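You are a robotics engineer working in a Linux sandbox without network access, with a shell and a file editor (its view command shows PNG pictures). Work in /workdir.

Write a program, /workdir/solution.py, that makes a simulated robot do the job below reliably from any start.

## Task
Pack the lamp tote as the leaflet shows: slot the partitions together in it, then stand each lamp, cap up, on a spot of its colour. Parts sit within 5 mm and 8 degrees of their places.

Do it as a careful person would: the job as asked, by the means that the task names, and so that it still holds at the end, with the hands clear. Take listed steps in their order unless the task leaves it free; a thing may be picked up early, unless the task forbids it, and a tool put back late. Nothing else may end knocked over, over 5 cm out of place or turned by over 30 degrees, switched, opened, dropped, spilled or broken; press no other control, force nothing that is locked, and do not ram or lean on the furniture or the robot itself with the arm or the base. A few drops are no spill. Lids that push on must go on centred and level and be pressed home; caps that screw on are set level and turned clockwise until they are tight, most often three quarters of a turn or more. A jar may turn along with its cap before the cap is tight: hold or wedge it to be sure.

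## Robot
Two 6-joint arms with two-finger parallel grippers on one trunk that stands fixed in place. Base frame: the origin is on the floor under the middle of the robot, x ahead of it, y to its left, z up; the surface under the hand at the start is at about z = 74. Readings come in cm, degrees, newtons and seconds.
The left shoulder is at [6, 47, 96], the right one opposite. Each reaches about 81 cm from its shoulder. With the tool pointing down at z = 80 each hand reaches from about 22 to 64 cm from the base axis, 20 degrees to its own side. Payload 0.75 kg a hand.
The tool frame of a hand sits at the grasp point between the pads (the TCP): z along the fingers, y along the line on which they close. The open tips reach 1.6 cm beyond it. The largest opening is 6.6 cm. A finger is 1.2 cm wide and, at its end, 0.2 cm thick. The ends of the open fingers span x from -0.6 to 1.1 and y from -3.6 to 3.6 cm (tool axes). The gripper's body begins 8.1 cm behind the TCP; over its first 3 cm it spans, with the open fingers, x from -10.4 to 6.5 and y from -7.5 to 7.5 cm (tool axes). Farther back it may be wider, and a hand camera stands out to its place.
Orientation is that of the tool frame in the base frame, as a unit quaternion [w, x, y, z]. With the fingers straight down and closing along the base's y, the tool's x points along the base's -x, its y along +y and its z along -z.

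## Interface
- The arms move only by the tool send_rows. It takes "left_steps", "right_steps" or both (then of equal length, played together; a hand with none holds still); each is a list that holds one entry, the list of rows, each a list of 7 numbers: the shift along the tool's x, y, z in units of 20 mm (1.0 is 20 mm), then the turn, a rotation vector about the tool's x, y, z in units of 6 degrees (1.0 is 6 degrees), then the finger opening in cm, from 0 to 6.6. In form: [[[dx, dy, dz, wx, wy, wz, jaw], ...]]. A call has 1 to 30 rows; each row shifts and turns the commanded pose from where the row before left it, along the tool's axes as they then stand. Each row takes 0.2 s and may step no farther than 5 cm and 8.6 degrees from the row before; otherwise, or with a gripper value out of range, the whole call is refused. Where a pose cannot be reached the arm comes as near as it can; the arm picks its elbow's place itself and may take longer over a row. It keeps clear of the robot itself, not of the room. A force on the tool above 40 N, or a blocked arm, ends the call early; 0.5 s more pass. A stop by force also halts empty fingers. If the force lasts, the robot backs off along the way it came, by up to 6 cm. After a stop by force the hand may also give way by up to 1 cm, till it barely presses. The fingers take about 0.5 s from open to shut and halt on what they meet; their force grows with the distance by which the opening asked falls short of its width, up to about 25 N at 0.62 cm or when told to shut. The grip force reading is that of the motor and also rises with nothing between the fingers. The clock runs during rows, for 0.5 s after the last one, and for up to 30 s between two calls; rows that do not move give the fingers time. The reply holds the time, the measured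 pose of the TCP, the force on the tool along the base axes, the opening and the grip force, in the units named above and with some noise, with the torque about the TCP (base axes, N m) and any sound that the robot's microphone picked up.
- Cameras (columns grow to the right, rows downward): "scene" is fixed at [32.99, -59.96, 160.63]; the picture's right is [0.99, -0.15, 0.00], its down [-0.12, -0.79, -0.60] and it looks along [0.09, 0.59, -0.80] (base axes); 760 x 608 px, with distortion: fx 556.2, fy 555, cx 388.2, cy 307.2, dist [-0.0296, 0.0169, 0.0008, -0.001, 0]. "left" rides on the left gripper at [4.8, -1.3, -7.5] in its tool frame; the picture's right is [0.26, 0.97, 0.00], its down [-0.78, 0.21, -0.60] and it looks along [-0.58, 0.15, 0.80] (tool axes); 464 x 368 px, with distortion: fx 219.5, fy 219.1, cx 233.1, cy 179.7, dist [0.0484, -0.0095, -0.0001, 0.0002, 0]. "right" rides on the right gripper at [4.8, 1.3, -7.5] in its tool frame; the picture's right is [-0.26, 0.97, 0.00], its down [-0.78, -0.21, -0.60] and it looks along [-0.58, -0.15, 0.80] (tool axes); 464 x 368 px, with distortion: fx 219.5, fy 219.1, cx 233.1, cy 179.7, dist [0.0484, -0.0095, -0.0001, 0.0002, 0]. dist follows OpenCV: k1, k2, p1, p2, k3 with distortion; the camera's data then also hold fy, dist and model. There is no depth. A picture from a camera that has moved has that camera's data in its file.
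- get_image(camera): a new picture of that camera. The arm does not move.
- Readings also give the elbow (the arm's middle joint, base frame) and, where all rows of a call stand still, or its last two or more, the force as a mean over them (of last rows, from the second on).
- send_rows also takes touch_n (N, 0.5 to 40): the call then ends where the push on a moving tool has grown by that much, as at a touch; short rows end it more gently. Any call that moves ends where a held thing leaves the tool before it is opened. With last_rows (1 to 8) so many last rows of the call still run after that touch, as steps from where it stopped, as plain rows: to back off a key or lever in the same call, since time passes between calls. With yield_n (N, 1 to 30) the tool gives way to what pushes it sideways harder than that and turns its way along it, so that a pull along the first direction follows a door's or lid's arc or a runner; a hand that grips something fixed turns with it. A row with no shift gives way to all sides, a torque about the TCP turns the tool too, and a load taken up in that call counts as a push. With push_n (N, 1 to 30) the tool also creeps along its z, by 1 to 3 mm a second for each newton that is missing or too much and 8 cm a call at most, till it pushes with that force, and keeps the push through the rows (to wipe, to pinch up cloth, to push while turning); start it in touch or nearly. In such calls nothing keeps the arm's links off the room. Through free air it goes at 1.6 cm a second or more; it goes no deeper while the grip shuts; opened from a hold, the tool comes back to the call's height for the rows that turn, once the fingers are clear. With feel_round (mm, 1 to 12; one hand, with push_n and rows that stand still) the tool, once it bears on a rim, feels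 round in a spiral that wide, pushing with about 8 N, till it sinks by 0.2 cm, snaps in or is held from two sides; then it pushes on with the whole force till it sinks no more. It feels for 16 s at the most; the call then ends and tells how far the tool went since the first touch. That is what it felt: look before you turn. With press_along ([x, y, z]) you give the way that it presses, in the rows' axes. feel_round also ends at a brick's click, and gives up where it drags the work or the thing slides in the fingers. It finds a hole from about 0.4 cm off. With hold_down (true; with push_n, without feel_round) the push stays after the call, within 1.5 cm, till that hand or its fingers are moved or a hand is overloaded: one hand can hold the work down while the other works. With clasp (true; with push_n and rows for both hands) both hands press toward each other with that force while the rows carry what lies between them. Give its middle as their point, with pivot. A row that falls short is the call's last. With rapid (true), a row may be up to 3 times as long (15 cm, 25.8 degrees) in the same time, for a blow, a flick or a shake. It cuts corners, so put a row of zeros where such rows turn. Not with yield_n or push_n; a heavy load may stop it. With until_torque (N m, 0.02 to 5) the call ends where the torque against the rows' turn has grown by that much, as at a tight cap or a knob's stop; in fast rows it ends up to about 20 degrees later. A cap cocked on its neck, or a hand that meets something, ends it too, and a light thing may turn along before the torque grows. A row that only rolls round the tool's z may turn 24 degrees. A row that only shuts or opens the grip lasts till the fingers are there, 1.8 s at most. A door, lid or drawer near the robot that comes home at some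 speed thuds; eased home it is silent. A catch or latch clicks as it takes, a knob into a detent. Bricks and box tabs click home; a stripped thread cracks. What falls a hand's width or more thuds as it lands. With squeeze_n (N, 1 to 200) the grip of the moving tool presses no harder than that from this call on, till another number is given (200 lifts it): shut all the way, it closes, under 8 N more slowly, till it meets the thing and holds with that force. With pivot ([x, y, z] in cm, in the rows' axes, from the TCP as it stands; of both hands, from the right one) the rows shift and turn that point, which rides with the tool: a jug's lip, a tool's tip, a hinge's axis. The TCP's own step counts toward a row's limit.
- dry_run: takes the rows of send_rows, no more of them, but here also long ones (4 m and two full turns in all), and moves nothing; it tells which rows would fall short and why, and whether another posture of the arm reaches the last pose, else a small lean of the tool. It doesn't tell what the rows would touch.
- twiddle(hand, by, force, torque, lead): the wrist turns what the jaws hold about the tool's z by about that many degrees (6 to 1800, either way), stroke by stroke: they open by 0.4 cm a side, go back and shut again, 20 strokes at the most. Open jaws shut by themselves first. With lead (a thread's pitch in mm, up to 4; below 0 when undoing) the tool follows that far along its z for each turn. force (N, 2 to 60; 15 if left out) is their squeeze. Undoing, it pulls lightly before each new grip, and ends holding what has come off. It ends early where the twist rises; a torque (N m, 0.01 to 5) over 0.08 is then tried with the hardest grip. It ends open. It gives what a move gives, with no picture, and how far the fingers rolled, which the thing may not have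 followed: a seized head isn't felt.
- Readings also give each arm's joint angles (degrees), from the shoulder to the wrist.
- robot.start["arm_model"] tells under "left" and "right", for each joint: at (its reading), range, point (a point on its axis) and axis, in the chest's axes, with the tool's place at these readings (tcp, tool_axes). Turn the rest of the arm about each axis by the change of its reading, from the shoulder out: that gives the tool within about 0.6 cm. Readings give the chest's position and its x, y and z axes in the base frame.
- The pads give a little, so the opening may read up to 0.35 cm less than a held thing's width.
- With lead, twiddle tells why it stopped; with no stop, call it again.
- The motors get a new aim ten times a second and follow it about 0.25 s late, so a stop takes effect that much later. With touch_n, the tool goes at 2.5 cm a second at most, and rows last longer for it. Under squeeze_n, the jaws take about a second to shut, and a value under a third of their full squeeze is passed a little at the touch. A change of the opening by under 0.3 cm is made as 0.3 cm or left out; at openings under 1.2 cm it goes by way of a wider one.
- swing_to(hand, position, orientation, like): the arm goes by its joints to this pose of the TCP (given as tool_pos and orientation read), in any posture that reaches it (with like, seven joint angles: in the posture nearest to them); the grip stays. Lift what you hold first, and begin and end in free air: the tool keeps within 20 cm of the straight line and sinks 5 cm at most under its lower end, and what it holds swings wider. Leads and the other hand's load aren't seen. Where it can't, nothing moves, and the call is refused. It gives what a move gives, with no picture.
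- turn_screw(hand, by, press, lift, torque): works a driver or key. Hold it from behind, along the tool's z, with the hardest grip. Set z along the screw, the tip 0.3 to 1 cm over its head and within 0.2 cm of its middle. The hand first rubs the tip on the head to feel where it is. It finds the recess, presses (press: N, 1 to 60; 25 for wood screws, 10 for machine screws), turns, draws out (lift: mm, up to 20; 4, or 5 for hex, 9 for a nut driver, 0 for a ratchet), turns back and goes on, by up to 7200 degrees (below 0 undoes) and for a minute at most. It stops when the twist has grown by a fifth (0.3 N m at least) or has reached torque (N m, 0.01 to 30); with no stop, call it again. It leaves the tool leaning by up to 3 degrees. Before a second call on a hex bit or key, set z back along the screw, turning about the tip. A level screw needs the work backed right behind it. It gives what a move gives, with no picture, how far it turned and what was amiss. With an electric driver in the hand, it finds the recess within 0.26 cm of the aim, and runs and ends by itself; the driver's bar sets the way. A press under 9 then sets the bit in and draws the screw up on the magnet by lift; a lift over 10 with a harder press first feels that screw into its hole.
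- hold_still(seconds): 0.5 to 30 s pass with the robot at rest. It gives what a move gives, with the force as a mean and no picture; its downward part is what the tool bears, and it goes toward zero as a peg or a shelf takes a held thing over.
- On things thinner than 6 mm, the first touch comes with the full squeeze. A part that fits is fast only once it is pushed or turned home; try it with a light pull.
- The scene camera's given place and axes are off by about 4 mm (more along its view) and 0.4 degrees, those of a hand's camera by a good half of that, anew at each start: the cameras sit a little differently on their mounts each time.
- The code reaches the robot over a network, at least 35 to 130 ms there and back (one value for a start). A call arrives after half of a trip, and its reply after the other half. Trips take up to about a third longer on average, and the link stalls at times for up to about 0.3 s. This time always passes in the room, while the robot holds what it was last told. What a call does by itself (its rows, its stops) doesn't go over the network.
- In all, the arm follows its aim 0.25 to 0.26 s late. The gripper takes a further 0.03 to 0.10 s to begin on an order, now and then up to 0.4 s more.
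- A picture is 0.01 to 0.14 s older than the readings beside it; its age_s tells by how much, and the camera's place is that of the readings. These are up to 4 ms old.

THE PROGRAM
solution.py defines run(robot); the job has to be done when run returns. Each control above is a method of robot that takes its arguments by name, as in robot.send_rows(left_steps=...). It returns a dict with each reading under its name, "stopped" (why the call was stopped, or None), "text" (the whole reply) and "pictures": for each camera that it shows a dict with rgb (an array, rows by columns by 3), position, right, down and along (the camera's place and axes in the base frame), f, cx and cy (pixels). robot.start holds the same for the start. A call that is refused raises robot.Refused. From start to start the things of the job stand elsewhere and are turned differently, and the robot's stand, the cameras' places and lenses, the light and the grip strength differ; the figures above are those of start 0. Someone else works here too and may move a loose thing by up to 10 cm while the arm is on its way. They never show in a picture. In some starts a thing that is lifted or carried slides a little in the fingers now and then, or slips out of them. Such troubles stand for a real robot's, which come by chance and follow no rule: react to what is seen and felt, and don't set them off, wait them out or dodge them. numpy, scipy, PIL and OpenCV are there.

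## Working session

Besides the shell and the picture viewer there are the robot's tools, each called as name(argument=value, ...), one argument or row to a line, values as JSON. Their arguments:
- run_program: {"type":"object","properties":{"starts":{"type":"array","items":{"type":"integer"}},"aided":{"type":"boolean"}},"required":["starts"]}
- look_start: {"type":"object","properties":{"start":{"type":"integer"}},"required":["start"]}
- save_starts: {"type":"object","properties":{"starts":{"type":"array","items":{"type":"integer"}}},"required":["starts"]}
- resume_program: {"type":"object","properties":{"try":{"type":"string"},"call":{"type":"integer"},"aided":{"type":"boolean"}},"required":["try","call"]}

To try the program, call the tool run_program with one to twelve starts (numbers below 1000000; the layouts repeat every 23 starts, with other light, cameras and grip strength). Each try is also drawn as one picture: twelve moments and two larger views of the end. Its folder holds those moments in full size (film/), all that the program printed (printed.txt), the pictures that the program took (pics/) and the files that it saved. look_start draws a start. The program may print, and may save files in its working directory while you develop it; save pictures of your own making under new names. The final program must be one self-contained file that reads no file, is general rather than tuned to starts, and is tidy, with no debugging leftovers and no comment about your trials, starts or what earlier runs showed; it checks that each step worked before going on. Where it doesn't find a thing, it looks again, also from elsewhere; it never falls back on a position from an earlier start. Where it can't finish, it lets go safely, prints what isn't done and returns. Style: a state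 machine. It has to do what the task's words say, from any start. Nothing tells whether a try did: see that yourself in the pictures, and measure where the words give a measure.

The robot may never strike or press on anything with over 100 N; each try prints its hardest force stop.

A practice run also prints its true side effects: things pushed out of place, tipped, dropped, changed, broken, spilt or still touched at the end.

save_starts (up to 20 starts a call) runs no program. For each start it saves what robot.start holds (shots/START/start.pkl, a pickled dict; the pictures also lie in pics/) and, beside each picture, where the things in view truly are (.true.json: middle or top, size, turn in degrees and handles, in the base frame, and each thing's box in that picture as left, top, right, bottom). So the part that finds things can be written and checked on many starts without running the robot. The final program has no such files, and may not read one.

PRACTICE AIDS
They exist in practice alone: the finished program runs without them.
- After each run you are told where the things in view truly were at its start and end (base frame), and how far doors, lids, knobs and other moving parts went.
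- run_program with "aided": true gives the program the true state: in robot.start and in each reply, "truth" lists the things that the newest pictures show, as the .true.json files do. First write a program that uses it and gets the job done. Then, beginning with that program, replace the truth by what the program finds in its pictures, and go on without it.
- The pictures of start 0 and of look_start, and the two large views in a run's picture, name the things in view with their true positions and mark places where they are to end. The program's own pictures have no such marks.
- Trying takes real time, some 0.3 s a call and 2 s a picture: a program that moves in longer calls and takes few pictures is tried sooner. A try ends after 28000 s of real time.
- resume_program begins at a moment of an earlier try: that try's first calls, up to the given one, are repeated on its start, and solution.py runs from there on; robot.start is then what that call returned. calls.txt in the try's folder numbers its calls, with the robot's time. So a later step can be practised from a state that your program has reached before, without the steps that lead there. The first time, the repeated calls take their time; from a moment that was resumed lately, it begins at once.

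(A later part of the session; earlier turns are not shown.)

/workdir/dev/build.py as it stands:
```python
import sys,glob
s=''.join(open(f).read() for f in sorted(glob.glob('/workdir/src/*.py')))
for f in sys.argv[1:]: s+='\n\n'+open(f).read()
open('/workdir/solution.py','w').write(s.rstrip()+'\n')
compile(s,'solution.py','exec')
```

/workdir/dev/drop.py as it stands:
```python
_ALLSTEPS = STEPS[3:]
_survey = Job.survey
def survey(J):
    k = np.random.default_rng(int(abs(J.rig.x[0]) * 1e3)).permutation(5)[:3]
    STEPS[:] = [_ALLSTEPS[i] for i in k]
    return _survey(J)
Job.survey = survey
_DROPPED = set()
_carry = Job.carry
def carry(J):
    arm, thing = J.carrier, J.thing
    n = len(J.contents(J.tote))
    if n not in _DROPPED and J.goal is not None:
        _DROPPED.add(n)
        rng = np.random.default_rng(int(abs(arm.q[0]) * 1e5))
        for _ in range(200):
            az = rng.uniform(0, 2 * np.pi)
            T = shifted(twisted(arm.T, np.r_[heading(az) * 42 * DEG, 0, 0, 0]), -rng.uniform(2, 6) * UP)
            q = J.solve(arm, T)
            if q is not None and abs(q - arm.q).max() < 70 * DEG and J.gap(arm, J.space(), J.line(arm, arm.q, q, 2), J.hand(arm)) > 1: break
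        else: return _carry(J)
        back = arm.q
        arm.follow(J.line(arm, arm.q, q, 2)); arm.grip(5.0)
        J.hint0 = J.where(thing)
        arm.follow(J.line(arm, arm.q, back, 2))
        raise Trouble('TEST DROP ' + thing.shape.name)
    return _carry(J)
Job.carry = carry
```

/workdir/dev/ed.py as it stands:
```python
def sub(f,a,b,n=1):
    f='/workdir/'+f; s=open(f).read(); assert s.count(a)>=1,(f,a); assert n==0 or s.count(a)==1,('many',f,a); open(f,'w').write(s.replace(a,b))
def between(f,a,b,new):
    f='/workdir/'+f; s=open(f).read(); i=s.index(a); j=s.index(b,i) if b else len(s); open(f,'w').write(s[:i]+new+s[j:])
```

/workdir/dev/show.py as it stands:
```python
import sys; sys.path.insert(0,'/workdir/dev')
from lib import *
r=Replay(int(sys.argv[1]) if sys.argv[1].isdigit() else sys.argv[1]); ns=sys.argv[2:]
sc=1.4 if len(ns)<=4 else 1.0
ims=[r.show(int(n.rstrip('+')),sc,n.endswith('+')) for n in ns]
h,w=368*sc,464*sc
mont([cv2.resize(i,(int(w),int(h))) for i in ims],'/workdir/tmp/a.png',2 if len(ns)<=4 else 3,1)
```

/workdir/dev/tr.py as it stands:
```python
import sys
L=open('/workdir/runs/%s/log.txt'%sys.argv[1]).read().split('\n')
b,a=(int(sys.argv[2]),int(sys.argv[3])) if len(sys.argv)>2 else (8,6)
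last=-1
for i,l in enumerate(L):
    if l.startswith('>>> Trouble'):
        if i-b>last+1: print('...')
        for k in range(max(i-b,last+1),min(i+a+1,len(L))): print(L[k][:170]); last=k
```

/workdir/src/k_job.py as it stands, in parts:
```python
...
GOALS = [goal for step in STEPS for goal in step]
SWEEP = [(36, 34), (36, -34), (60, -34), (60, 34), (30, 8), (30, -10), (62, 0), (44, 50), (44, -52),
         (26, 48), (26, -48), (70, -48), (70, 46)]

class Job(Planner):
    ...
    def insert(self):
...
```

```bash
cd /workdir && python dev/chk.py 019_start0 019_start6 019_start11 019_start13 019_start14 019_start15 019_start16 019_start17; cat dev/chk.py; python dev/tr.py 019_start16 25 14; grep -h packed runs/019_start16/log.txt | tail -3
```

```text
019_start0 15 max 0.30 4 lo(0.0,0.1 0d) sh(0.0,0.0 4d t2) sh(0.0,0.0 0d) sh(0.1,0.0 0d) sh(-0.0,0.1 1d) re(-0.1,-0.1) re(0.0,0.1) ye(0.1,0.1) ye(0.0,0.0) gr(-0.1,0.3) gr(0.1,0.1) bl(0.2,0.2) bl(-0.0,0.1) wh(0.1,0.2) wh(-0.0,0.3)
019_start6 15 max 0.28 1 lo(0.1,0.1 -1d) sh(0.0,0.1 0d) sh(0.1,0.1 0d) sh(0.1,-0.0 0d) sh(0.1,-0.1 -1d) re(0.1,0.1) re(0.1,0.1) ye(0.1,0.2) ye(-0.1,0.3) gr(0.0,0.0) gr(0.2,0.1) bl(0.1,0.1) bl(0.0,0.1) wh(0.1,-0.1) wh(0.1,0.1)
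019_start11 15 max 0.28 3 lo(-0.1,0.0 0d) sh(0.0,-0.0 0d t3) sh(-0.1,0.0 0d) sh(-0.0,0.0 0d) sh(-0.0,0.1 0d) re(-0.0,0.0) re(-0.0,-0.2) ye(0.1,-0.1) ye(-0.0,0.1) gr(-0.1,0.1) gr(-0.1,0.3) bl(0.1,-0.1) bl(0.0,0.3) wh(-0.2,0.2) wh(0.0,0.3)
019_start13 15 max 0.25 1 lo(0.0,0.0 0d) sh(0.0,-0.0 0d) sh(-0.0,0.1 0d) sh(-0.0,0.0 1d) sh(-0.0,0.0 0d) re(-0.1,0.0) re(0.1,-0.2) ye(-0.1,0.1) ye(-0.0,-0.0) gr(0.2,0.1) gr(-0.0,-0.1) bl(-0.1,0.1) bl(-0.2,0.2) wh(-0.2,0.2) wh(-0.1,-0.0)
019_start14 15 max 0.30 0 lo(0.1,-0.0 0d) sh(0.1,0.0 0d) sh(0.0,0.0 0d) sh(0.1,0.0 0d) sh(0.1,0.1 0d) re(-0.1,0.0) re(0.0,0.2) ye(0.1,0.1) ye(-0.0,0.1) gr(-0.1,0.1) gr(-0.1,0.1) bl(-0.1,0.1) bl(0.0,0.1) wh(0.0,0.2) wh(-0.2,0.2)
019_start15 15 max 0.25 2 lo(-0.1,0.1 0d) sh(-0.1,0.0 0d t2) sh(-0.1,0.0 0d) sh(-0.0,0.1 0d) sh(-0.1,0.1 0d) re(0.1,0.0) re(0.1,0.1) ye(-0.1,0.1) ye(-0.0,0.1) gr(-0.2,0.1) gr(0.0,0.1) bl(-0.1,0.1) bl(-0.2,0.2) wh(0.0,0.1) wh(-0.1,0.1)
019_start16 15 max 0.27 2 lo(0.0,0.0 0d) sh(0.0,0.0 -1d) sh(0.0,-0.1 1d) sh(0.1,-0.1 2d) sh(-0.1,-0.0 0d) re(-0.1,-0.2) re(-0.0,-0.1) ye(0.2,0.0) ye(0.1,0.0) gr(0.3,0.0) gr(0.0,-0.0) bl(-0.0,0.0) bl(-0.1,-0.2) wh(0.0,0.1) wh(-0.2,-0.0)
019_start17 15 max 0.41 1 lo(0.0,0.1 0d) sh(-0.0,0.0 0d) sh(0.1,0.1 0d) sh(-0.1,0.1 0d) sh(0.0,0.1 -1d) re(-0.1,0.1) re(0.2,-0.1) ye(0.0,0.2) ye(0.2,0.1) gr(-0.0,0.1) gr(0.0,0.1) bl(-0.0,0.1) bl(-0.0,0.1) wh(0.2,0.3) wh(0.1,0.1)
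"""errors of the packed things by the last truth of each"""
import sys; sys.path.insert(0,'/workdir/dev')
from lib import *
def errs(truth):
    tote=[t for t in truth if 'tote' in t['name']]
    if not tote: return {}
    T=tp(tote[0]); out={}
    for k,g in enumerate(g for s in STEPS for g in s):
        w=g.shape.name.split()[0]; c=apply(T@g.T,[0,0,g.shape.HEIGHT/2])
        ts=[t for t in truth if t['name'].startswith(w) and np.linalg.norm(c-t['centre'])<2]
        if ts:
            t=ts[0]; d=T[:3,:3].T@(t['centre']-c); a=0 if g.shape.round else wrap(2*(t['yaw']*DEG-flat_of(T@g.T)[2]))/2/DEG
            out[k]=(w[:2],d,a,t['tilt'])
    return out
def line(e): return ' '.join('%s(%.1f,%.1f%s%s)'%(w,d[0],d[1],'' if w not in('sh','lo') else ' %.0fd'%a,' t%d'%t if t>1 else '') for w,d,a,t in (e[k] for k in sorted(e)))
if __name__=='__main__':
  for run in sys.argv[1:]:
    r=Replay(run.split(':')[0]); e={}
    for n,x in enumerate(r.rec):
        new=errs(x['truth'] or []); e.update(new)
        if ':' in run and int(run.split(':')[1])<=n<=int(run.split(':')[2]): print(n,x['view']['side'][0],line(new))
    print(run,len(e),'max %.2f %.0f'%(max(np.linalg.norm(v[1]) for v in e.values()),max(max(abs(v[2]),v[3]) for v in e.values())),line(e))
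...
   v19 left tote True 182/184 [-0.09 -0.03 -0.06  0.05  0.03  0.03] jumps 0 est-true [0.2 0.1 0. ] dyaw 0.6 tilt 0.0/0
   v19 confirms ['yellow', 'green ', 'blue l', 'green ', 'narrow', 'red la'] missing ['yellow lamp', 'red lamp']
   v20 right tote True 352/360 [ 0.02  0.02  0.   -0.03  0.05  0.01] jumps 0 est-true [0.17 0.11 0.  ] dyaw 0.5 tilt 0.0/0
   v20 confirms ['yellow', 'green ', 'blue l', 'white ', 'green ', 'blue l', 'narrow', 'red la'] missing ['yellow lamp', 'red lamp']
   v21 left tote True 62/66 [ 0.01  0.01 -0.07  0.    0.05 -0.01] jumps 0 est-true [0.16 0.11 0.  ] dyaw 0.5 tilt 0.0/0
   v21 confirms ['leafle', 'wide h', 'blue l', 'narrow'] missing ['yellow lamp', 'red lamp']
   v22 left tote None 0/0
   v22 confirms ['red la'] missing ['yellow lamp', 'red lamp']
   v23 right tote None 0/0
   v23 confirms ['wide h'] missing ['yellow lamp', 'red lamp']
   v24 left tote None 9/9
   v24 confirms ['green ', 'white '] missing ['yellow lamp', 'red lamp']
   v25 right tote None 0/0
   v25 confirms ['wide h', 'green ', 'red la'] missing ['yellow lamp']
   v26 right tote None 0/0
   v26 confirms [] missing ['yellow lamp']
   v27 left tote None 0/0
   v27 confirms [] missing ['yellow lamp']
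SEARCH t=192 call=69 cpu=8
   v28 left tote True 306/317 [-0.04  0.01 -0.04  0.01  0.    0.  ] jumps 0 est-true [0.16 0.11 0.  ] dyaw 0.5 tilt 0.0/0
   v28 confirms ['green ', 'leafle', 'narrow', 'red la'] missing ['yellow lamp']
   v29 confirms ['green ', 'blue l', 'white ', 'wide h', 'green ', 'narrow', 'red la', 'red la', 'yellow'] missing []
   v30 left tote None 0/0
   v31 left tote None 0/0
   STOPPED send_rows None []
>>> Trouble in search: the left arm was stopped: out of reach
RECOVER t=216 call=78 cpu=10
SEARCH t=222 call=82 cpu=10
   v32 left tote True 368/378 [-0.04  0.05 -0.06  0.01 -0.02 -0.  ] jumps 0 est-true [0.17 0.11 0.  ] dyaw 0.5 tilt 0.0/0
   v32 confirms ['blue l', 'leafle', 'wide h', 'blue l', 'narrow', 'red la', 'red la'] missing ['yellow lamp']
   v33 confirms ['green ', 'blue l', 'white ', 'wide h', 'green ', 'blue l', 'narrow', 'red la', 'red la'] missing ['yellow lamp']
   v34 left tote None 3/4
   v35 left tote None 3/3
   v36 left tote None 148/162
   v[34, 35, 36] add_lamp yellow lamp 1 True est-true [0.12 0.09 0.05] dyaw 0.0 tilt 0.0/0
CHOOSE t=247 call=92 cpu=14
FETCH t=247 call=92 cpu=15 long partition [54.46 -5.73 74.8 ] right x -5.4 z 3.5 tilt 10 flip 0 lean 0 cost 0.40 goal [0. 0.]
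   v37 right tote None 26/28
   v37 confirms ['narrow', 'red la'] missing []
   v38 right tote None 15/15
   packed ye 0.08/0.1 gr 0.13/0.1 bl 0.22/0.1 wh 0.08/0.0 wh 0.18/0.1 sh 0.11/1.6 sh 0.13/0.5 sh 0.12/0.8 sh 0.13/0.3 gr 0.06/0.1 bl 0.06/0.1 lo 0.12/0.9 re 0.07/0.2 re 0.17/0.2 ye 0.21/0.1
   packed ye 0.08/0.1 gr 0.19/0.1 bl 0.26/0.2 wh 0.12/0.1 wh 0.21/0.1 sh 0.17/1.7 sh 0.12/0.5 sh 0.14/1.2 sh 0.13/0.3 gr 0.08/0.1 bl 0.09/0.1 lo 0.12/0.9 re 0.06/0.2 re 0.17/0.2 ye 0.20/0.2
>>> The tote is packed.
```

```bash
cd /workdir && cat src/f_space.py src/g_arm.py src/h_cell.py
```

```text
# ---------------------------------------------------------------- room to move

FINGER_BALLS = 28


@functools.lru_cache(64)
def hand_balls(jaw):
    """Balls (x, y, z, radius) that cover the gripper, fingers first, in the tool's frame."""
    balls = []
    for z in (1.3, 0.7, 0.0, -0.9, -2.0, -3.3, -4.8):
        r = max(0.25, 0.1 + 0.15 * (1.6 - z))
        for x, side in itertools.product((0.55 + 0.17 * (1.6 - z) - r / 2, -0.55 - 0.33 * (1.6 - z) + r / 2), (-1, 1)):
            balls.append([x, side * (jaw / 2 + r - 0.04 * (1.6 - z) * (z > 0)), z, r])
    balls += [[x, side * (jaw / 2 + 1.1), -6.4, 1.7] for x in (-1.5, 1.5) for side in (-1, 1)]
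    balls += [[x, y, -9.6, 2.0] for x in (-1.1, 1.1) for y in (-6.2, -3.1, 0, 3.1, 6.2)]
    balls += [[5.0, y, -8.6, 1.4] for y in (-1.3, 1.3)]
    balls += [[-9.2, y, -12.4, 3.1] for y in (-1, 1)]
    balls += [[-5.0, 0, -13, 2.5], [0, 0, -13.5, 4.4], [0, 0, -17, 4.4], [0, 0, -21, 4.4]]
    return np.array(balls)


def moved_balls(T, balls):
    return np.c_[apply(T, balls[:, :3]), balls[:, 3]]


def arm_balls(chain, T, q, hand):
    """The hand's balls at the tool pose T, followed by those of the two long links."""
    _, elbow, wrist, _ = chain.frames(q)
    t = np.linspace(0, 1, 7)[:-1, None]
    links = np.vstack([elbow + (wrist - elbow) * t, chain.shoulder + (elbow - chain.shoulder) * t])
    return np.vstack([moved_balls(T, hand), np.c_[links, np.full(len(links), 5.0)]])


class Space:
    """Obstacles: the table up to a level, boxes, upright-in-their-frame posts, and balls."""

    def __init__(self, level, boxes=(), posts=(), balls=()):
        solids = list(boxes) + list(posts)
        self.level, self.balls = level, np.reshape(balls, (-1, 4))
        self.round = np.arange(len(solids)) >= len(boxes)
        self.axes = np.reshape([T[:3, :3] for T, _, _ in solids], (-1, 3, 3))
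        self.middle = np.reshape([apply(T, (low + high) / 2) for T, low, high in solids], (-1, 3))
        self.half = np.reshape([(high - low) / 2 for _, low, high in solids], (-1, 3))

    def gaps(self, balls, limit=5.0):
        """Each ball's distance from the nearest obstacle, up to the limit."""
        P, r = balls[:, :3], balls[:, 3]
        gap = np.minimum(P[:, 2] - self.level - r, limit)
        extent = np.einsum('mij,mj->mi', abs(self.axes), self.half) + limit
        close = (abs(P[:, None] - self.middle) < extent + r[:, None, None]).all(-1)
        i, m = np.nonzero(close)
        local = abs(np.einsum('nj,njk->nk', P[i] - self.middle[m], self.axes[m]))
        post = self.round[m]
        local[post, 0], local[post, 1] = np.hypot(local[post, 0], local[post, 1]), 0
        beyond = local - self.half[m]
        distance = np.linalg.norm(np.maximum(beyond, 0), axis=1) + np.minimum(beyond.max(1), 0)
        np.minimum.at(gap, i, distance - r[i])
        if len(self.balls):
            gap = np.minimum(gap, (cdist(P, self.balls[:, :3]) - self.balls[:, 3]).min(1) - r)
        return gap


# ---------------------------------------------------------------- arms

OPEN = 6.6


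class Trouble(Exception):
    """A step did not work out as planned."""


class Arm:
    """One arm, steered in joint space.

    Each joint trails its command by its load and by a friction that changes sides with the
    direction of travel.  Both are added to the commands, and what is left is learned from the
    readings.
    """

    ROW_SHIFT, ROW_TURN = 4.6, 8.0 * DEG
    # A move ends in a slight rolling to and fro (degrees), which brings the joints closer to their aims.
    SHIVER = (0.4, -0.8, 0.8, -0.8, 0.4, 0)

    def __init__(self, robot, rig, side):
        self.robot, self.rig, self.side, self.chain = robot, rig, side, rig.chains[side]
        self.take_readings(robot.start)
        self.order = None
        self.lean = np.zeros(6)
        self.trim = np.zeros((2, 6))
        self.jaw = OPEN
        self.load = self.hold = None

    def take_readings(self, reply):
        self.q = self.chain.read(reply, self.side)
        self.width = reply[self.side + '_gripper_width']
        self.stopped = reply.get('stopped') or ('out of reach' if 'out of reach' in reply['text'] else None)

    @property
    def T(self):
        return self.rig.tool(self.side, self.q)

    def trail(self, q, lean):
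        """How far the commands must lie from q, with each joint last moved toward lean (-1 to 1)."""
        T, elbow, wrist, axes = self.chain.frames(q)
        hand = wrist + 10 * T[:3, 2] - T[:3, 0]
        level = np.cross(axes, UP)
        upper = (0.8 * elbow + 0.8 * wrist + hand - 2.6 * self.chain.shoulder) @ level[1] / 100
        fore = (0.8 * wrist + hand - 1.8 * elbow) @ level[2] / 50
        roll, pitch = level[3:5] @ (hand - wrist) / 10
        sag = np.array([0, -1.4 * upper, -0.35 * fore, -0.4 * roll, -0.33 * pitch, 0])
        friction = np.array([0.1, 0.36 + 0.78 * abs(upper), 0.42, 0.08, 0.2, 0.12])
        trim = (self.trim[0] * (1 - lean) + self.trim[1] * (1 + lean)) / 2
        return (sag + friction * lean) * DEG + trim

    def sync(self):
        """Give an outright command, so that later rows count from a known pose."""
        order = self.q + self.trail(self.q, np.zeros(6))
        T = self.chain.fk(order)
        x, y, z, w = Rotation.from_matrix(T[:3, :3]).as_quat().tolist()
        self.take_readings(self.robot.swing_to(hand=self.side, position=T[:3, 3].tolist(),
                                               orientation=[w, x, y, z]))
        self.order, self.lean = order, np.zeros(6)

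    def rows(self, a, b):
        """Rows that take the command from the joint angles a to b."""
        A, B = self.chain.fk(a), self.chain.fk(b)
        step = inv(A) @ B
        turn = rotvec(step[:3, :3])
        if np.linalg.norm(step[:3, 3]) > self.ROW_SHIFT or np.linalg.norm(turn) > self.ROW_TURN:
            return self.rows(a, (a + b) / 2) + self.rows((a + b) / 2, b)
        return [np.r_[step[:3, 3] / 2, turn / (6 * DEG), self.jaw].tolist()]

    def send(self, rows, **options):
        for k in range(0, len(rows), 30):
            self.take_readings(self.robot.send_rows(**{self.side + '_steps': [rows[k:k + 30]]}, **options))
            if self.stopped:
                self.order = None
                return False
        return True

    def follow(self, path, learn=True):
        """Pass through these motor angles, one row each; tell whether nothing stopped the arm."""
        if self.order is None:
            self.sync()
        rows, last, start = [], self.q, self.q
        for q in path:
            lean = np.clip(self.lean + (q - last) / (0.02 * DEG), -1, 1)
            order = q + self.trail(q, lean)
            rows += self.rows(self.order, order)
            self.order, self.lean, last = order, lean, q
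        if not self.send(rows + [[0, 0, 0, 0, 0, roll / 6, self.jaw] for roll in self.SHIVER]):
            return False
        if learn and abs(last - self.q).max() < 2 * DEG:
            miss, moved = np.clip(last - self.q, -0.8 * DEG, 0.8 * DEG), abs(self.q - start) > 0.02 * DEG
            for j in np.flatnonzero((abs(self.lean) == 1) & (moved | (miss * self.lean > 0))):
                self.trim[:, j] += 0.4 * miss[j]
                self.trim[int(self.lean[j] > 0), j] += 0.15 * miss[j]
        return True

    def miss(self, T):
        """How far the fingers, or any part of the load, lie from where the tool pose T has them."""
        P = grid((-2, 2), (-2, 2), [PAD]) if self.load is None else apply(self.hold, self.load.shape.balls()[:, :3])
        return np.linalg.norm(apply(T, P) - apply(self.T, P), axis=1).max()

    def settle(self, T, within=0.12, tries=6):
        """Close in on the tool pose T in free air; joints that are near enough are left alone."""
        q = self.rig.motors(self.side, T)
        for _ in range(tries):
            if self.miss(T) < within:
                break
            off = np.array([self.miss(self.rig.tool(self.side, self.q + step)) for step in np.diag(q - self.q)])
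            if not self.follow([np.where(off > min(within / 2.5, off.max() / 2), q, self.q)]):
                break

    def holds(self):
        return self.load is not None and self.load.shape.HELD[0] < self.width < self.load.shape.HELD[1]

    def check_load(self):
        if not self.holds():
            raise Trouble('the %s is not in the fingers' % self.load.shape.name)

    def take(self, thing, T, grip):
        """Close on a thing on which the tool pose T has this grip; tell whether it is held.

        The pads draw the thing into their plane.
        """
        self.grip(0, thing.shape.SQUEEZE)
        if not thing.shape.HELD[0] < self.width < thing.shape.HELD[1]:
            return False
        pads = pose(None, PAD * UP)
        off = twist_between(pads, inv(self.T) @ T @ pads) * [0, 1, 0, 1, 0, 1]
        self.load, self.hold = thing, twisted(pads, off) @ inv(grip @ pads)
        return True

    def grip(self, jaw, squeeze=200):
        if self.order is None:
            self.sync()
        self.jaw = jaw
        self.send([[0, 0, 0, 0, 0, 0, jaw]] * 2, squeeze_n=squeeze)


# ---------------------------------------------------------------- moving about

# How far from the shoulder the wrist is sent by choice, and at need.
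REACH, FULL_REACH = 59.6, 60.35
# Hands and loads travel above this level, over the caps of all lamps wherever they may stand.
TRAVEL_Z = TABLE_Z + 9.0
STAND = box(np.eye(4), (-40, -62, 0), (18.8, 62, 83.4))
# The far side of the table is kept out of until the leaflet, the one tall thing, has been found.
UNSEEN = box(np.eye(4), (60, -60, 0), (110, 60, 102))


class Thing:
    """A body with its pose T: in the room, or in the frame of the base that it stands in."""

    def __init__(self, shape, T, base=None, cov=None):
        self.shape, self.T, self.base, self.cov = shape, T, base, cov
        self.doubted = False


class Mover:
    """Plans and makes the arms' moves among the things that are known."""

    def __init__(self, robot):
        self.robot = robot
        self.rig = Rig(robot.start)
        self.arms = [Arm(robot, self.rig, side) for side in SIDES]
        self.tote = Thing(TOTE, None)
        self.things = []
        self.rng = np.random.default_rng(1)

    def other(self, arm):
        return self.arms[arm is self.arms[0]]

    def where(self, thing):
        for arm in self.arms:
            if arm.load is thing:
                return arm.T @ arm.hold
        if thing is self.tote:
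            return self.rig.tote
        return thing.T if thing.base is None else self.where(thing.base) @ thing.T

    def resting(self):
        return [thing for thing in self.things if all(thing is not arm.load for arm in self.arms)]

    def hand(self, arm):
        """The balls of the gripper and of its load, in the tool's frame."""
        balls = hand_balls(max(arm.width, arm.jaw))
        return balls if arm.load is None else np.vstack([balls, moved_balls(arm.hold, arm.load.shape.balls())])

    def balls(self, arm, q, hand):
        return arm_balls(arm.chain, self.rig.tool(arm.side, q), q, hand)

    def space(self, level=TABLE_Z, without=(), arm=None):
        """The room with the things at rest and, where given, an arm as it stands."""
        boxes, posts = [STAND], []
        if not any(thing.shape is LEAFLET for thing in self.things):
            boxes.append(UNSEEN)
        for thing in self.resting():
            if thing not in without:
                (posts if thing.shape.round else boxes).extend(thing.shape.boxes(self.where(thing)))
        balls = () if arm is None else self.balls(arm, arm.q, self.hand(arm)) + [0, 0, 0, 1.0]
        return Space(level, boxes, posts, balls)

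    def gap(self, arm, space, path, hand):
        return min(space.gaps(np.vstack([self.balls(arm, q, hand) for q in path[k:k + 8]])).min()
                   for k in range(0, len(path), 8))

    def solve(self, arm, T, slack=1.0):
        """Motor angles for the tool pose, or None near a limit of the arm; slack (0 to 1) says how near."""
        q, margin = self.rig.motors(arm.side, T), (1 + 3 * slack) * DEG
        if q is None or q[4] < 10 * DEG + margin or self.stretch(arm, T) > FULL_REACH + slack * (REACH - FULL_REACH):
            return None
        return q if ((q > arm.chain.low + margin) & (q < arm.chain.high - margin)).all() else None

    def wrist(self, arm, T):
        """The way from the shoulder to the wrist."""
        return T[:3, 3] - arm.chain.hand * T[:3, 2] - arm.chain.shoulder - self.rig.errors(arm.side)[2, 3:]

    def stretch(self, arm, T):
        return np.linalg.norm(self.wrist(arm, T))

    def drawn_in(self, arm, T, reach):
        """T, shifted level toward the shoulder as far as it takes to be in reach."""
        w = self.wrist(arm, T)
        far = np.hypot(w[0], w[1]) - np.sqrt(max(reach ** 2 - w[2] ** 2, 1.0))
        return shifted(T, -max(far, 0) * unit(w * [1, 1, 0]))

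    def ascent(self, arm, T, hand, straight):
        """Tool poses from T up to the travel level: plumb at first, then leaning in where the arm runs out."""
        rise = max(TRAVEL_Z + 0.6 - (apply(T, hand[:, :3])[:, 2] - hand[:, 3]).min(), straight)
        reach = max(REACH - 0.05, self.stretch(arm, shifted(T, straight * UP)))
        return [shifted(T, h * UP) if h <= straight else self.drawn_in(arm, shifted(T, h * UP), reach)
                for h in np.linspace(0, rise, int(np.ceil(rise)) + 1)]

    def column(self, arm, T, hand, straight, slack=0.0):
        """The motor angles of such an ascent, or None if it is beyond the arm."""
        path = [self.solve(arm, above, slack) for above in self.ascent(arm, T, hand, straight)]
        if any(q is None for q in path) or abs(np.diff(path, axis=0)).max(initial=0) > 10 * DEG:
            return None
        return path

    def line(self, arm, a, b, step):
        """Motor angles from a (left out) to b, so close that no part of the hand steps farther."""
        A, B = arm.chain.fk(a), arm.chain.fk(b)
        span = max(np.linalg.norm(B[:3, 3] - A[:3, 3]), abs(b - a) @ [30, 25, 20, 10, 12, 12])
        n = max(1, int(np.ceil(span / step)))
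        return [a + (b - a) * (k + 1) / n for k in range(n)]

    def detours(self, arm, q):
        """Postures above q, nearer to the shoulder or drawn back along the tool, that a route may pass through."""
        T, out = self.rig.tool(arm.side, q), [q]
        above = [self.drawn_in(arm, shifted(T, rise * UP), reach) for rise, reach in ((2.5, 59), (7, 56), (12, 48), (14, 38))]
        for via in (self.solve(arm, tool) for tool in above + [T @ pose(None, -9 * UP)]):
            if via is not None and abs(via - q).max() < 100 * DEG:
                out.append(via)
        return out

    def route(self, arm, goal, start=None):
        """Corners of a free way to the motor angles goal above the travel level, or None."""
        start = arm.q if start is None else start
        hand, space = self.hand(arm), self.space(TRAVEL_Z, arm=self.other(arm))
        need = [min(1.5, self.gap(arm, space, [q], hand) - 0.15) for q in (start, goal)]
        if need[1] < -0.6:
            return None

        def free(a, b):
            path = self.line(arm, a, b, 2.5)
            least = min(need[0] if a is start else 1.5, need[1] if b is goal else 1.5)
            return self.gap(arm, space, path, hand) >= least

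        ups = [a for a in self.detours(arm, start) if a is start or free(start, a)]
        downs = [b for b in self.detours(arm, goal) if b is goal or free(b, goal)]
        pairs = sorted(itertools.product(range(len(ups)), range(len(downs))), key=sum)
        for i, j in pairs:
            if free(ups[i], downs[j]):
                return [ups[i]] * (i > 0) + [downs[j]] * (j > 0) + [goal]
        for _ in range(60):
            a, b = ups[self.rng.integers(len(ups))], downs[self.rng.integers(len(downs))]
            via = (a + b) / 2 + self.rng.normal(size=6) * [20, 15, 15, 15, 15, 30] * DEG - [0, 0.3, 0, 0, 0, 0]
            if self.solve(arm, self.rig.tool(arm.side, via)) is not None and via[4] > 14 * DEG \
                    and free(a, via) and free(via, b):
                return [a] * (a is not start) + [via] + [b] * (b is not goal) + [goal]
        return None

    def travel(self, arm, column):
        """Go to the last of these motor angles, with the other arm out of the way of all of them."""
        other = self.other(arm)
        crowded = self.gap(arm, Space(0, balls=self.balls(other, other.q, self.hand(other))), column, self.hand(arm)) < 2.5
        corners = None if crowded else self.route(arm, column[-1])
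        if corners is None:
            self.park(other)
        self.run(arm, corners or self.route(arm, column[-1]))

    def run(self, arm, corners):
        if corners is None:
            raise Trouble('there is no free way for the %s arm' % arm.side)
        path, last = [], arm.q
        for q in corners:
            path += self.line(arm, last, q, 4.0 if arm.load is None else 3.0)
            last = q
        ease = [(arm.q * 2 + path[0]) / 3] + path[:-1]
        if not arm.follow(ease + [(ease[-1] + path[-1] * 2) / 3, path[-1]]):
            raise Trouble('the %s arm was stopped: %s' % (arm.side, arm.stopped))

    def park(self, arm):
        side = np.sign(arm.chain.shoulder[1])
        goal = self.solve(arm, pose(tool_axes(0, 0), [34, 50 * side, 102]))
        corners = self.route(arm, goal)
        if corners is not None and abs(goal - arm.q).max() > 3 * DEG:
            self.run(arm, corners)

    def vantages(self, arm, target, distances, cost, keep_out=(), aim=13 * DEG):
        """Free postures with the target in clear sight, cheapest first.

        cost rates the direction of sight and the distance; keep_out lists further balls to avoid.
        """
        seat = self.rig.seat(arm.side)
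        ray = seat[:3, :3] @ [0, -np.sin(aim), np.cos(aim)]
        away = target - arm.chain.shoulder
        options = []
        for turn, tilt, roll, distance in itertools.product(
                (-50, -25, 0, 25, 50), (-20, 0, 20, 40, 55), (-90, -45, 0, 45, 90), distances):
            R = tool_axes(np.arctan2(away[1], away[0]) + turn * DEG, tilt * DEG) @ turn_z(roll * DEG)
            sight = R @ ray
            T = pose(R, target - distance * sight - R @ seat[:3, 3])
            q = self.solve(arm, T) if T[2, 3] > TRAVEL_Z + 2 else None
            if q is not None:
                options.append((cost(sight, distance) + 0.15 * np.linalg.norm(q - arm.q), q))
        hand, space = self.hand(arm), self.space(TRAVEL_Z - 1.0, arm=self.other(arm))
        space.balls = np.vstack([space.balls, np.reshape(keep_out, (-1, 4))])
        for _, q in sorted(options, key=first):
            eye = self.rig.camera(arm.side, q)[:3, 3]
            beam = np.c_[eye + (target - eye) * np.linspace(0, 0.7, 10)[:, None], np.linspace(0, 1.5, 10)]
            if self.gap(arm, space, [q], hand) > 1.5 and Space(0, balls=space.balls).gaps(beam).min() > 0:
                yield q
```

```bash
cd /workdir && sed -n 76,80p runs/019_start16/calls.txt | cut -c1-600; grep -n "v1[3-9] \|v2[0-9] " runs/019_start16/log.txt | grep confirms; python dev/show.py 019_start16 15+ 24+ 26+ 27+ 30+ 31+
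```

```text
76 212.8 s send_rows
77 212.9 s get_image
78 216.0 s send_rows
79 216.8 s swing_to
80 219.0 s send_rows
18:   v15 confirms ['yellow', 'green ', 'blue l', 'white ', 'white '] missing ['short partition', 'long partition', 'leaflet', 'green lamp', 'blue lamp', 'red lamp', 'yellow lamp']
20:   v16 confirms ['wide h', 'green ', 'blue l'] missing ['yellow lamp', 'long partition', 'red lamp']
22:   v17 confirms ['leafle', 'wide h', 'blue l'] missing ['yellow lamp', 'long partition', 'red lamp']
24:   v18 confirms ['white ', 'leafle', 'wide h', 'blue l', 'narrow', 'red la'] missing ['yellow lamp', 'red lamp']
26:   v19 confirms ['yellow', 'green ', 'blue l', 'green ', 'narrow', 'red la'] missing ['yellow lamp', 'red lamp']
28:   v20 confirms ['yellow', 'green ', 'blue l', 'white ', 'green ', 'blue l', 'narrow', 'red la'] missing ['yellow lamp', 'red lamp']
30:   v21 confirms ['leafle', 'wide h', 'blue l', 'narrow'] missing ['yellow lamp', 'red lamp']
32:   v22 confirms ['red la'] missing ['yellow lamp', 'red lamp']
34:   v23 confirms ['wide h'] missing ['yellow lamp', 'red lamp']
36:   v24 confirms ['green ', 'white '] missing ['yellow lamp', 'red lamp']
38:   v25 confirms ['wide h', 'green ', 'red la'] missing ['yellow lamp']
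40:   v26 confirms [] missing ['yellow lamp']
42:   v27 confirms [] missing ['yellow lamp']
45:   v28 confirms ['green ', 'leafle', 'narrow', 'red la'] missing ['yellow lamp']
46:   v29 confirms ['green ', 'blue l', 'white ', 'wide h', 'green ', 'narrow', 'red la', 'red la', 'yellow'] missing []
```

View /workdir/tmp/a.png

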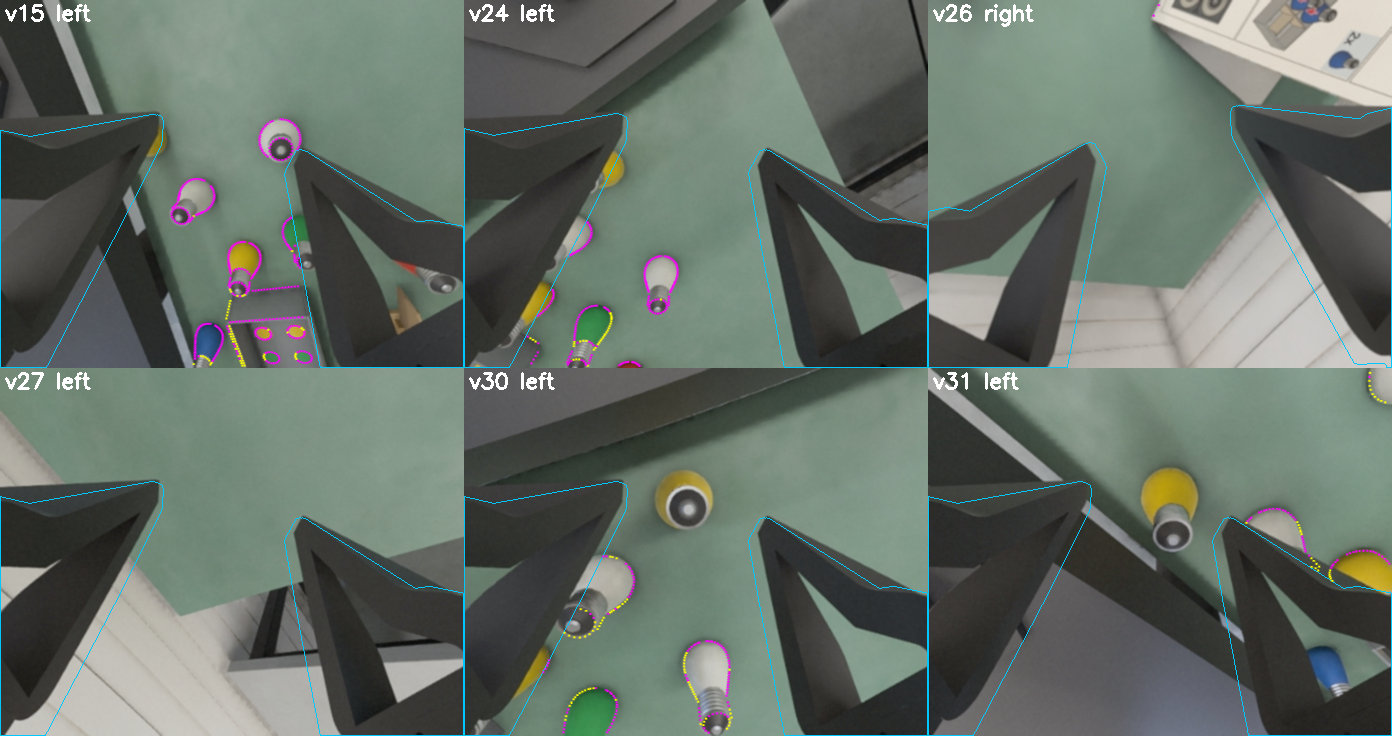

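```bash
cd /workdir && python - <<'E'
import sys; sys.path.insert(0,'dev')
from ed import *
sub('src/k_job.py',"""SWEEP = [(36, 34), (36, -34), (60, -34), (60, 34), (30, 8), (30, -10), (62, 0), (44, 50), (44, -52),
         (26, 48), (26, -48), (70, -48), (70, 46)]""","""SWEEP = [(36, 34), (36, -34), (60, -34), (60, 34), (30, 8), (30, -10), (62, 0), (26, 28), (26, -30), (44, 50),
         (44, -52), (26, 48), (26, -48), (70, -48), (70, 46)]""")
E
python dev/build.py dev/dbg.py dev/drop.py
```

```text
(no output)
```

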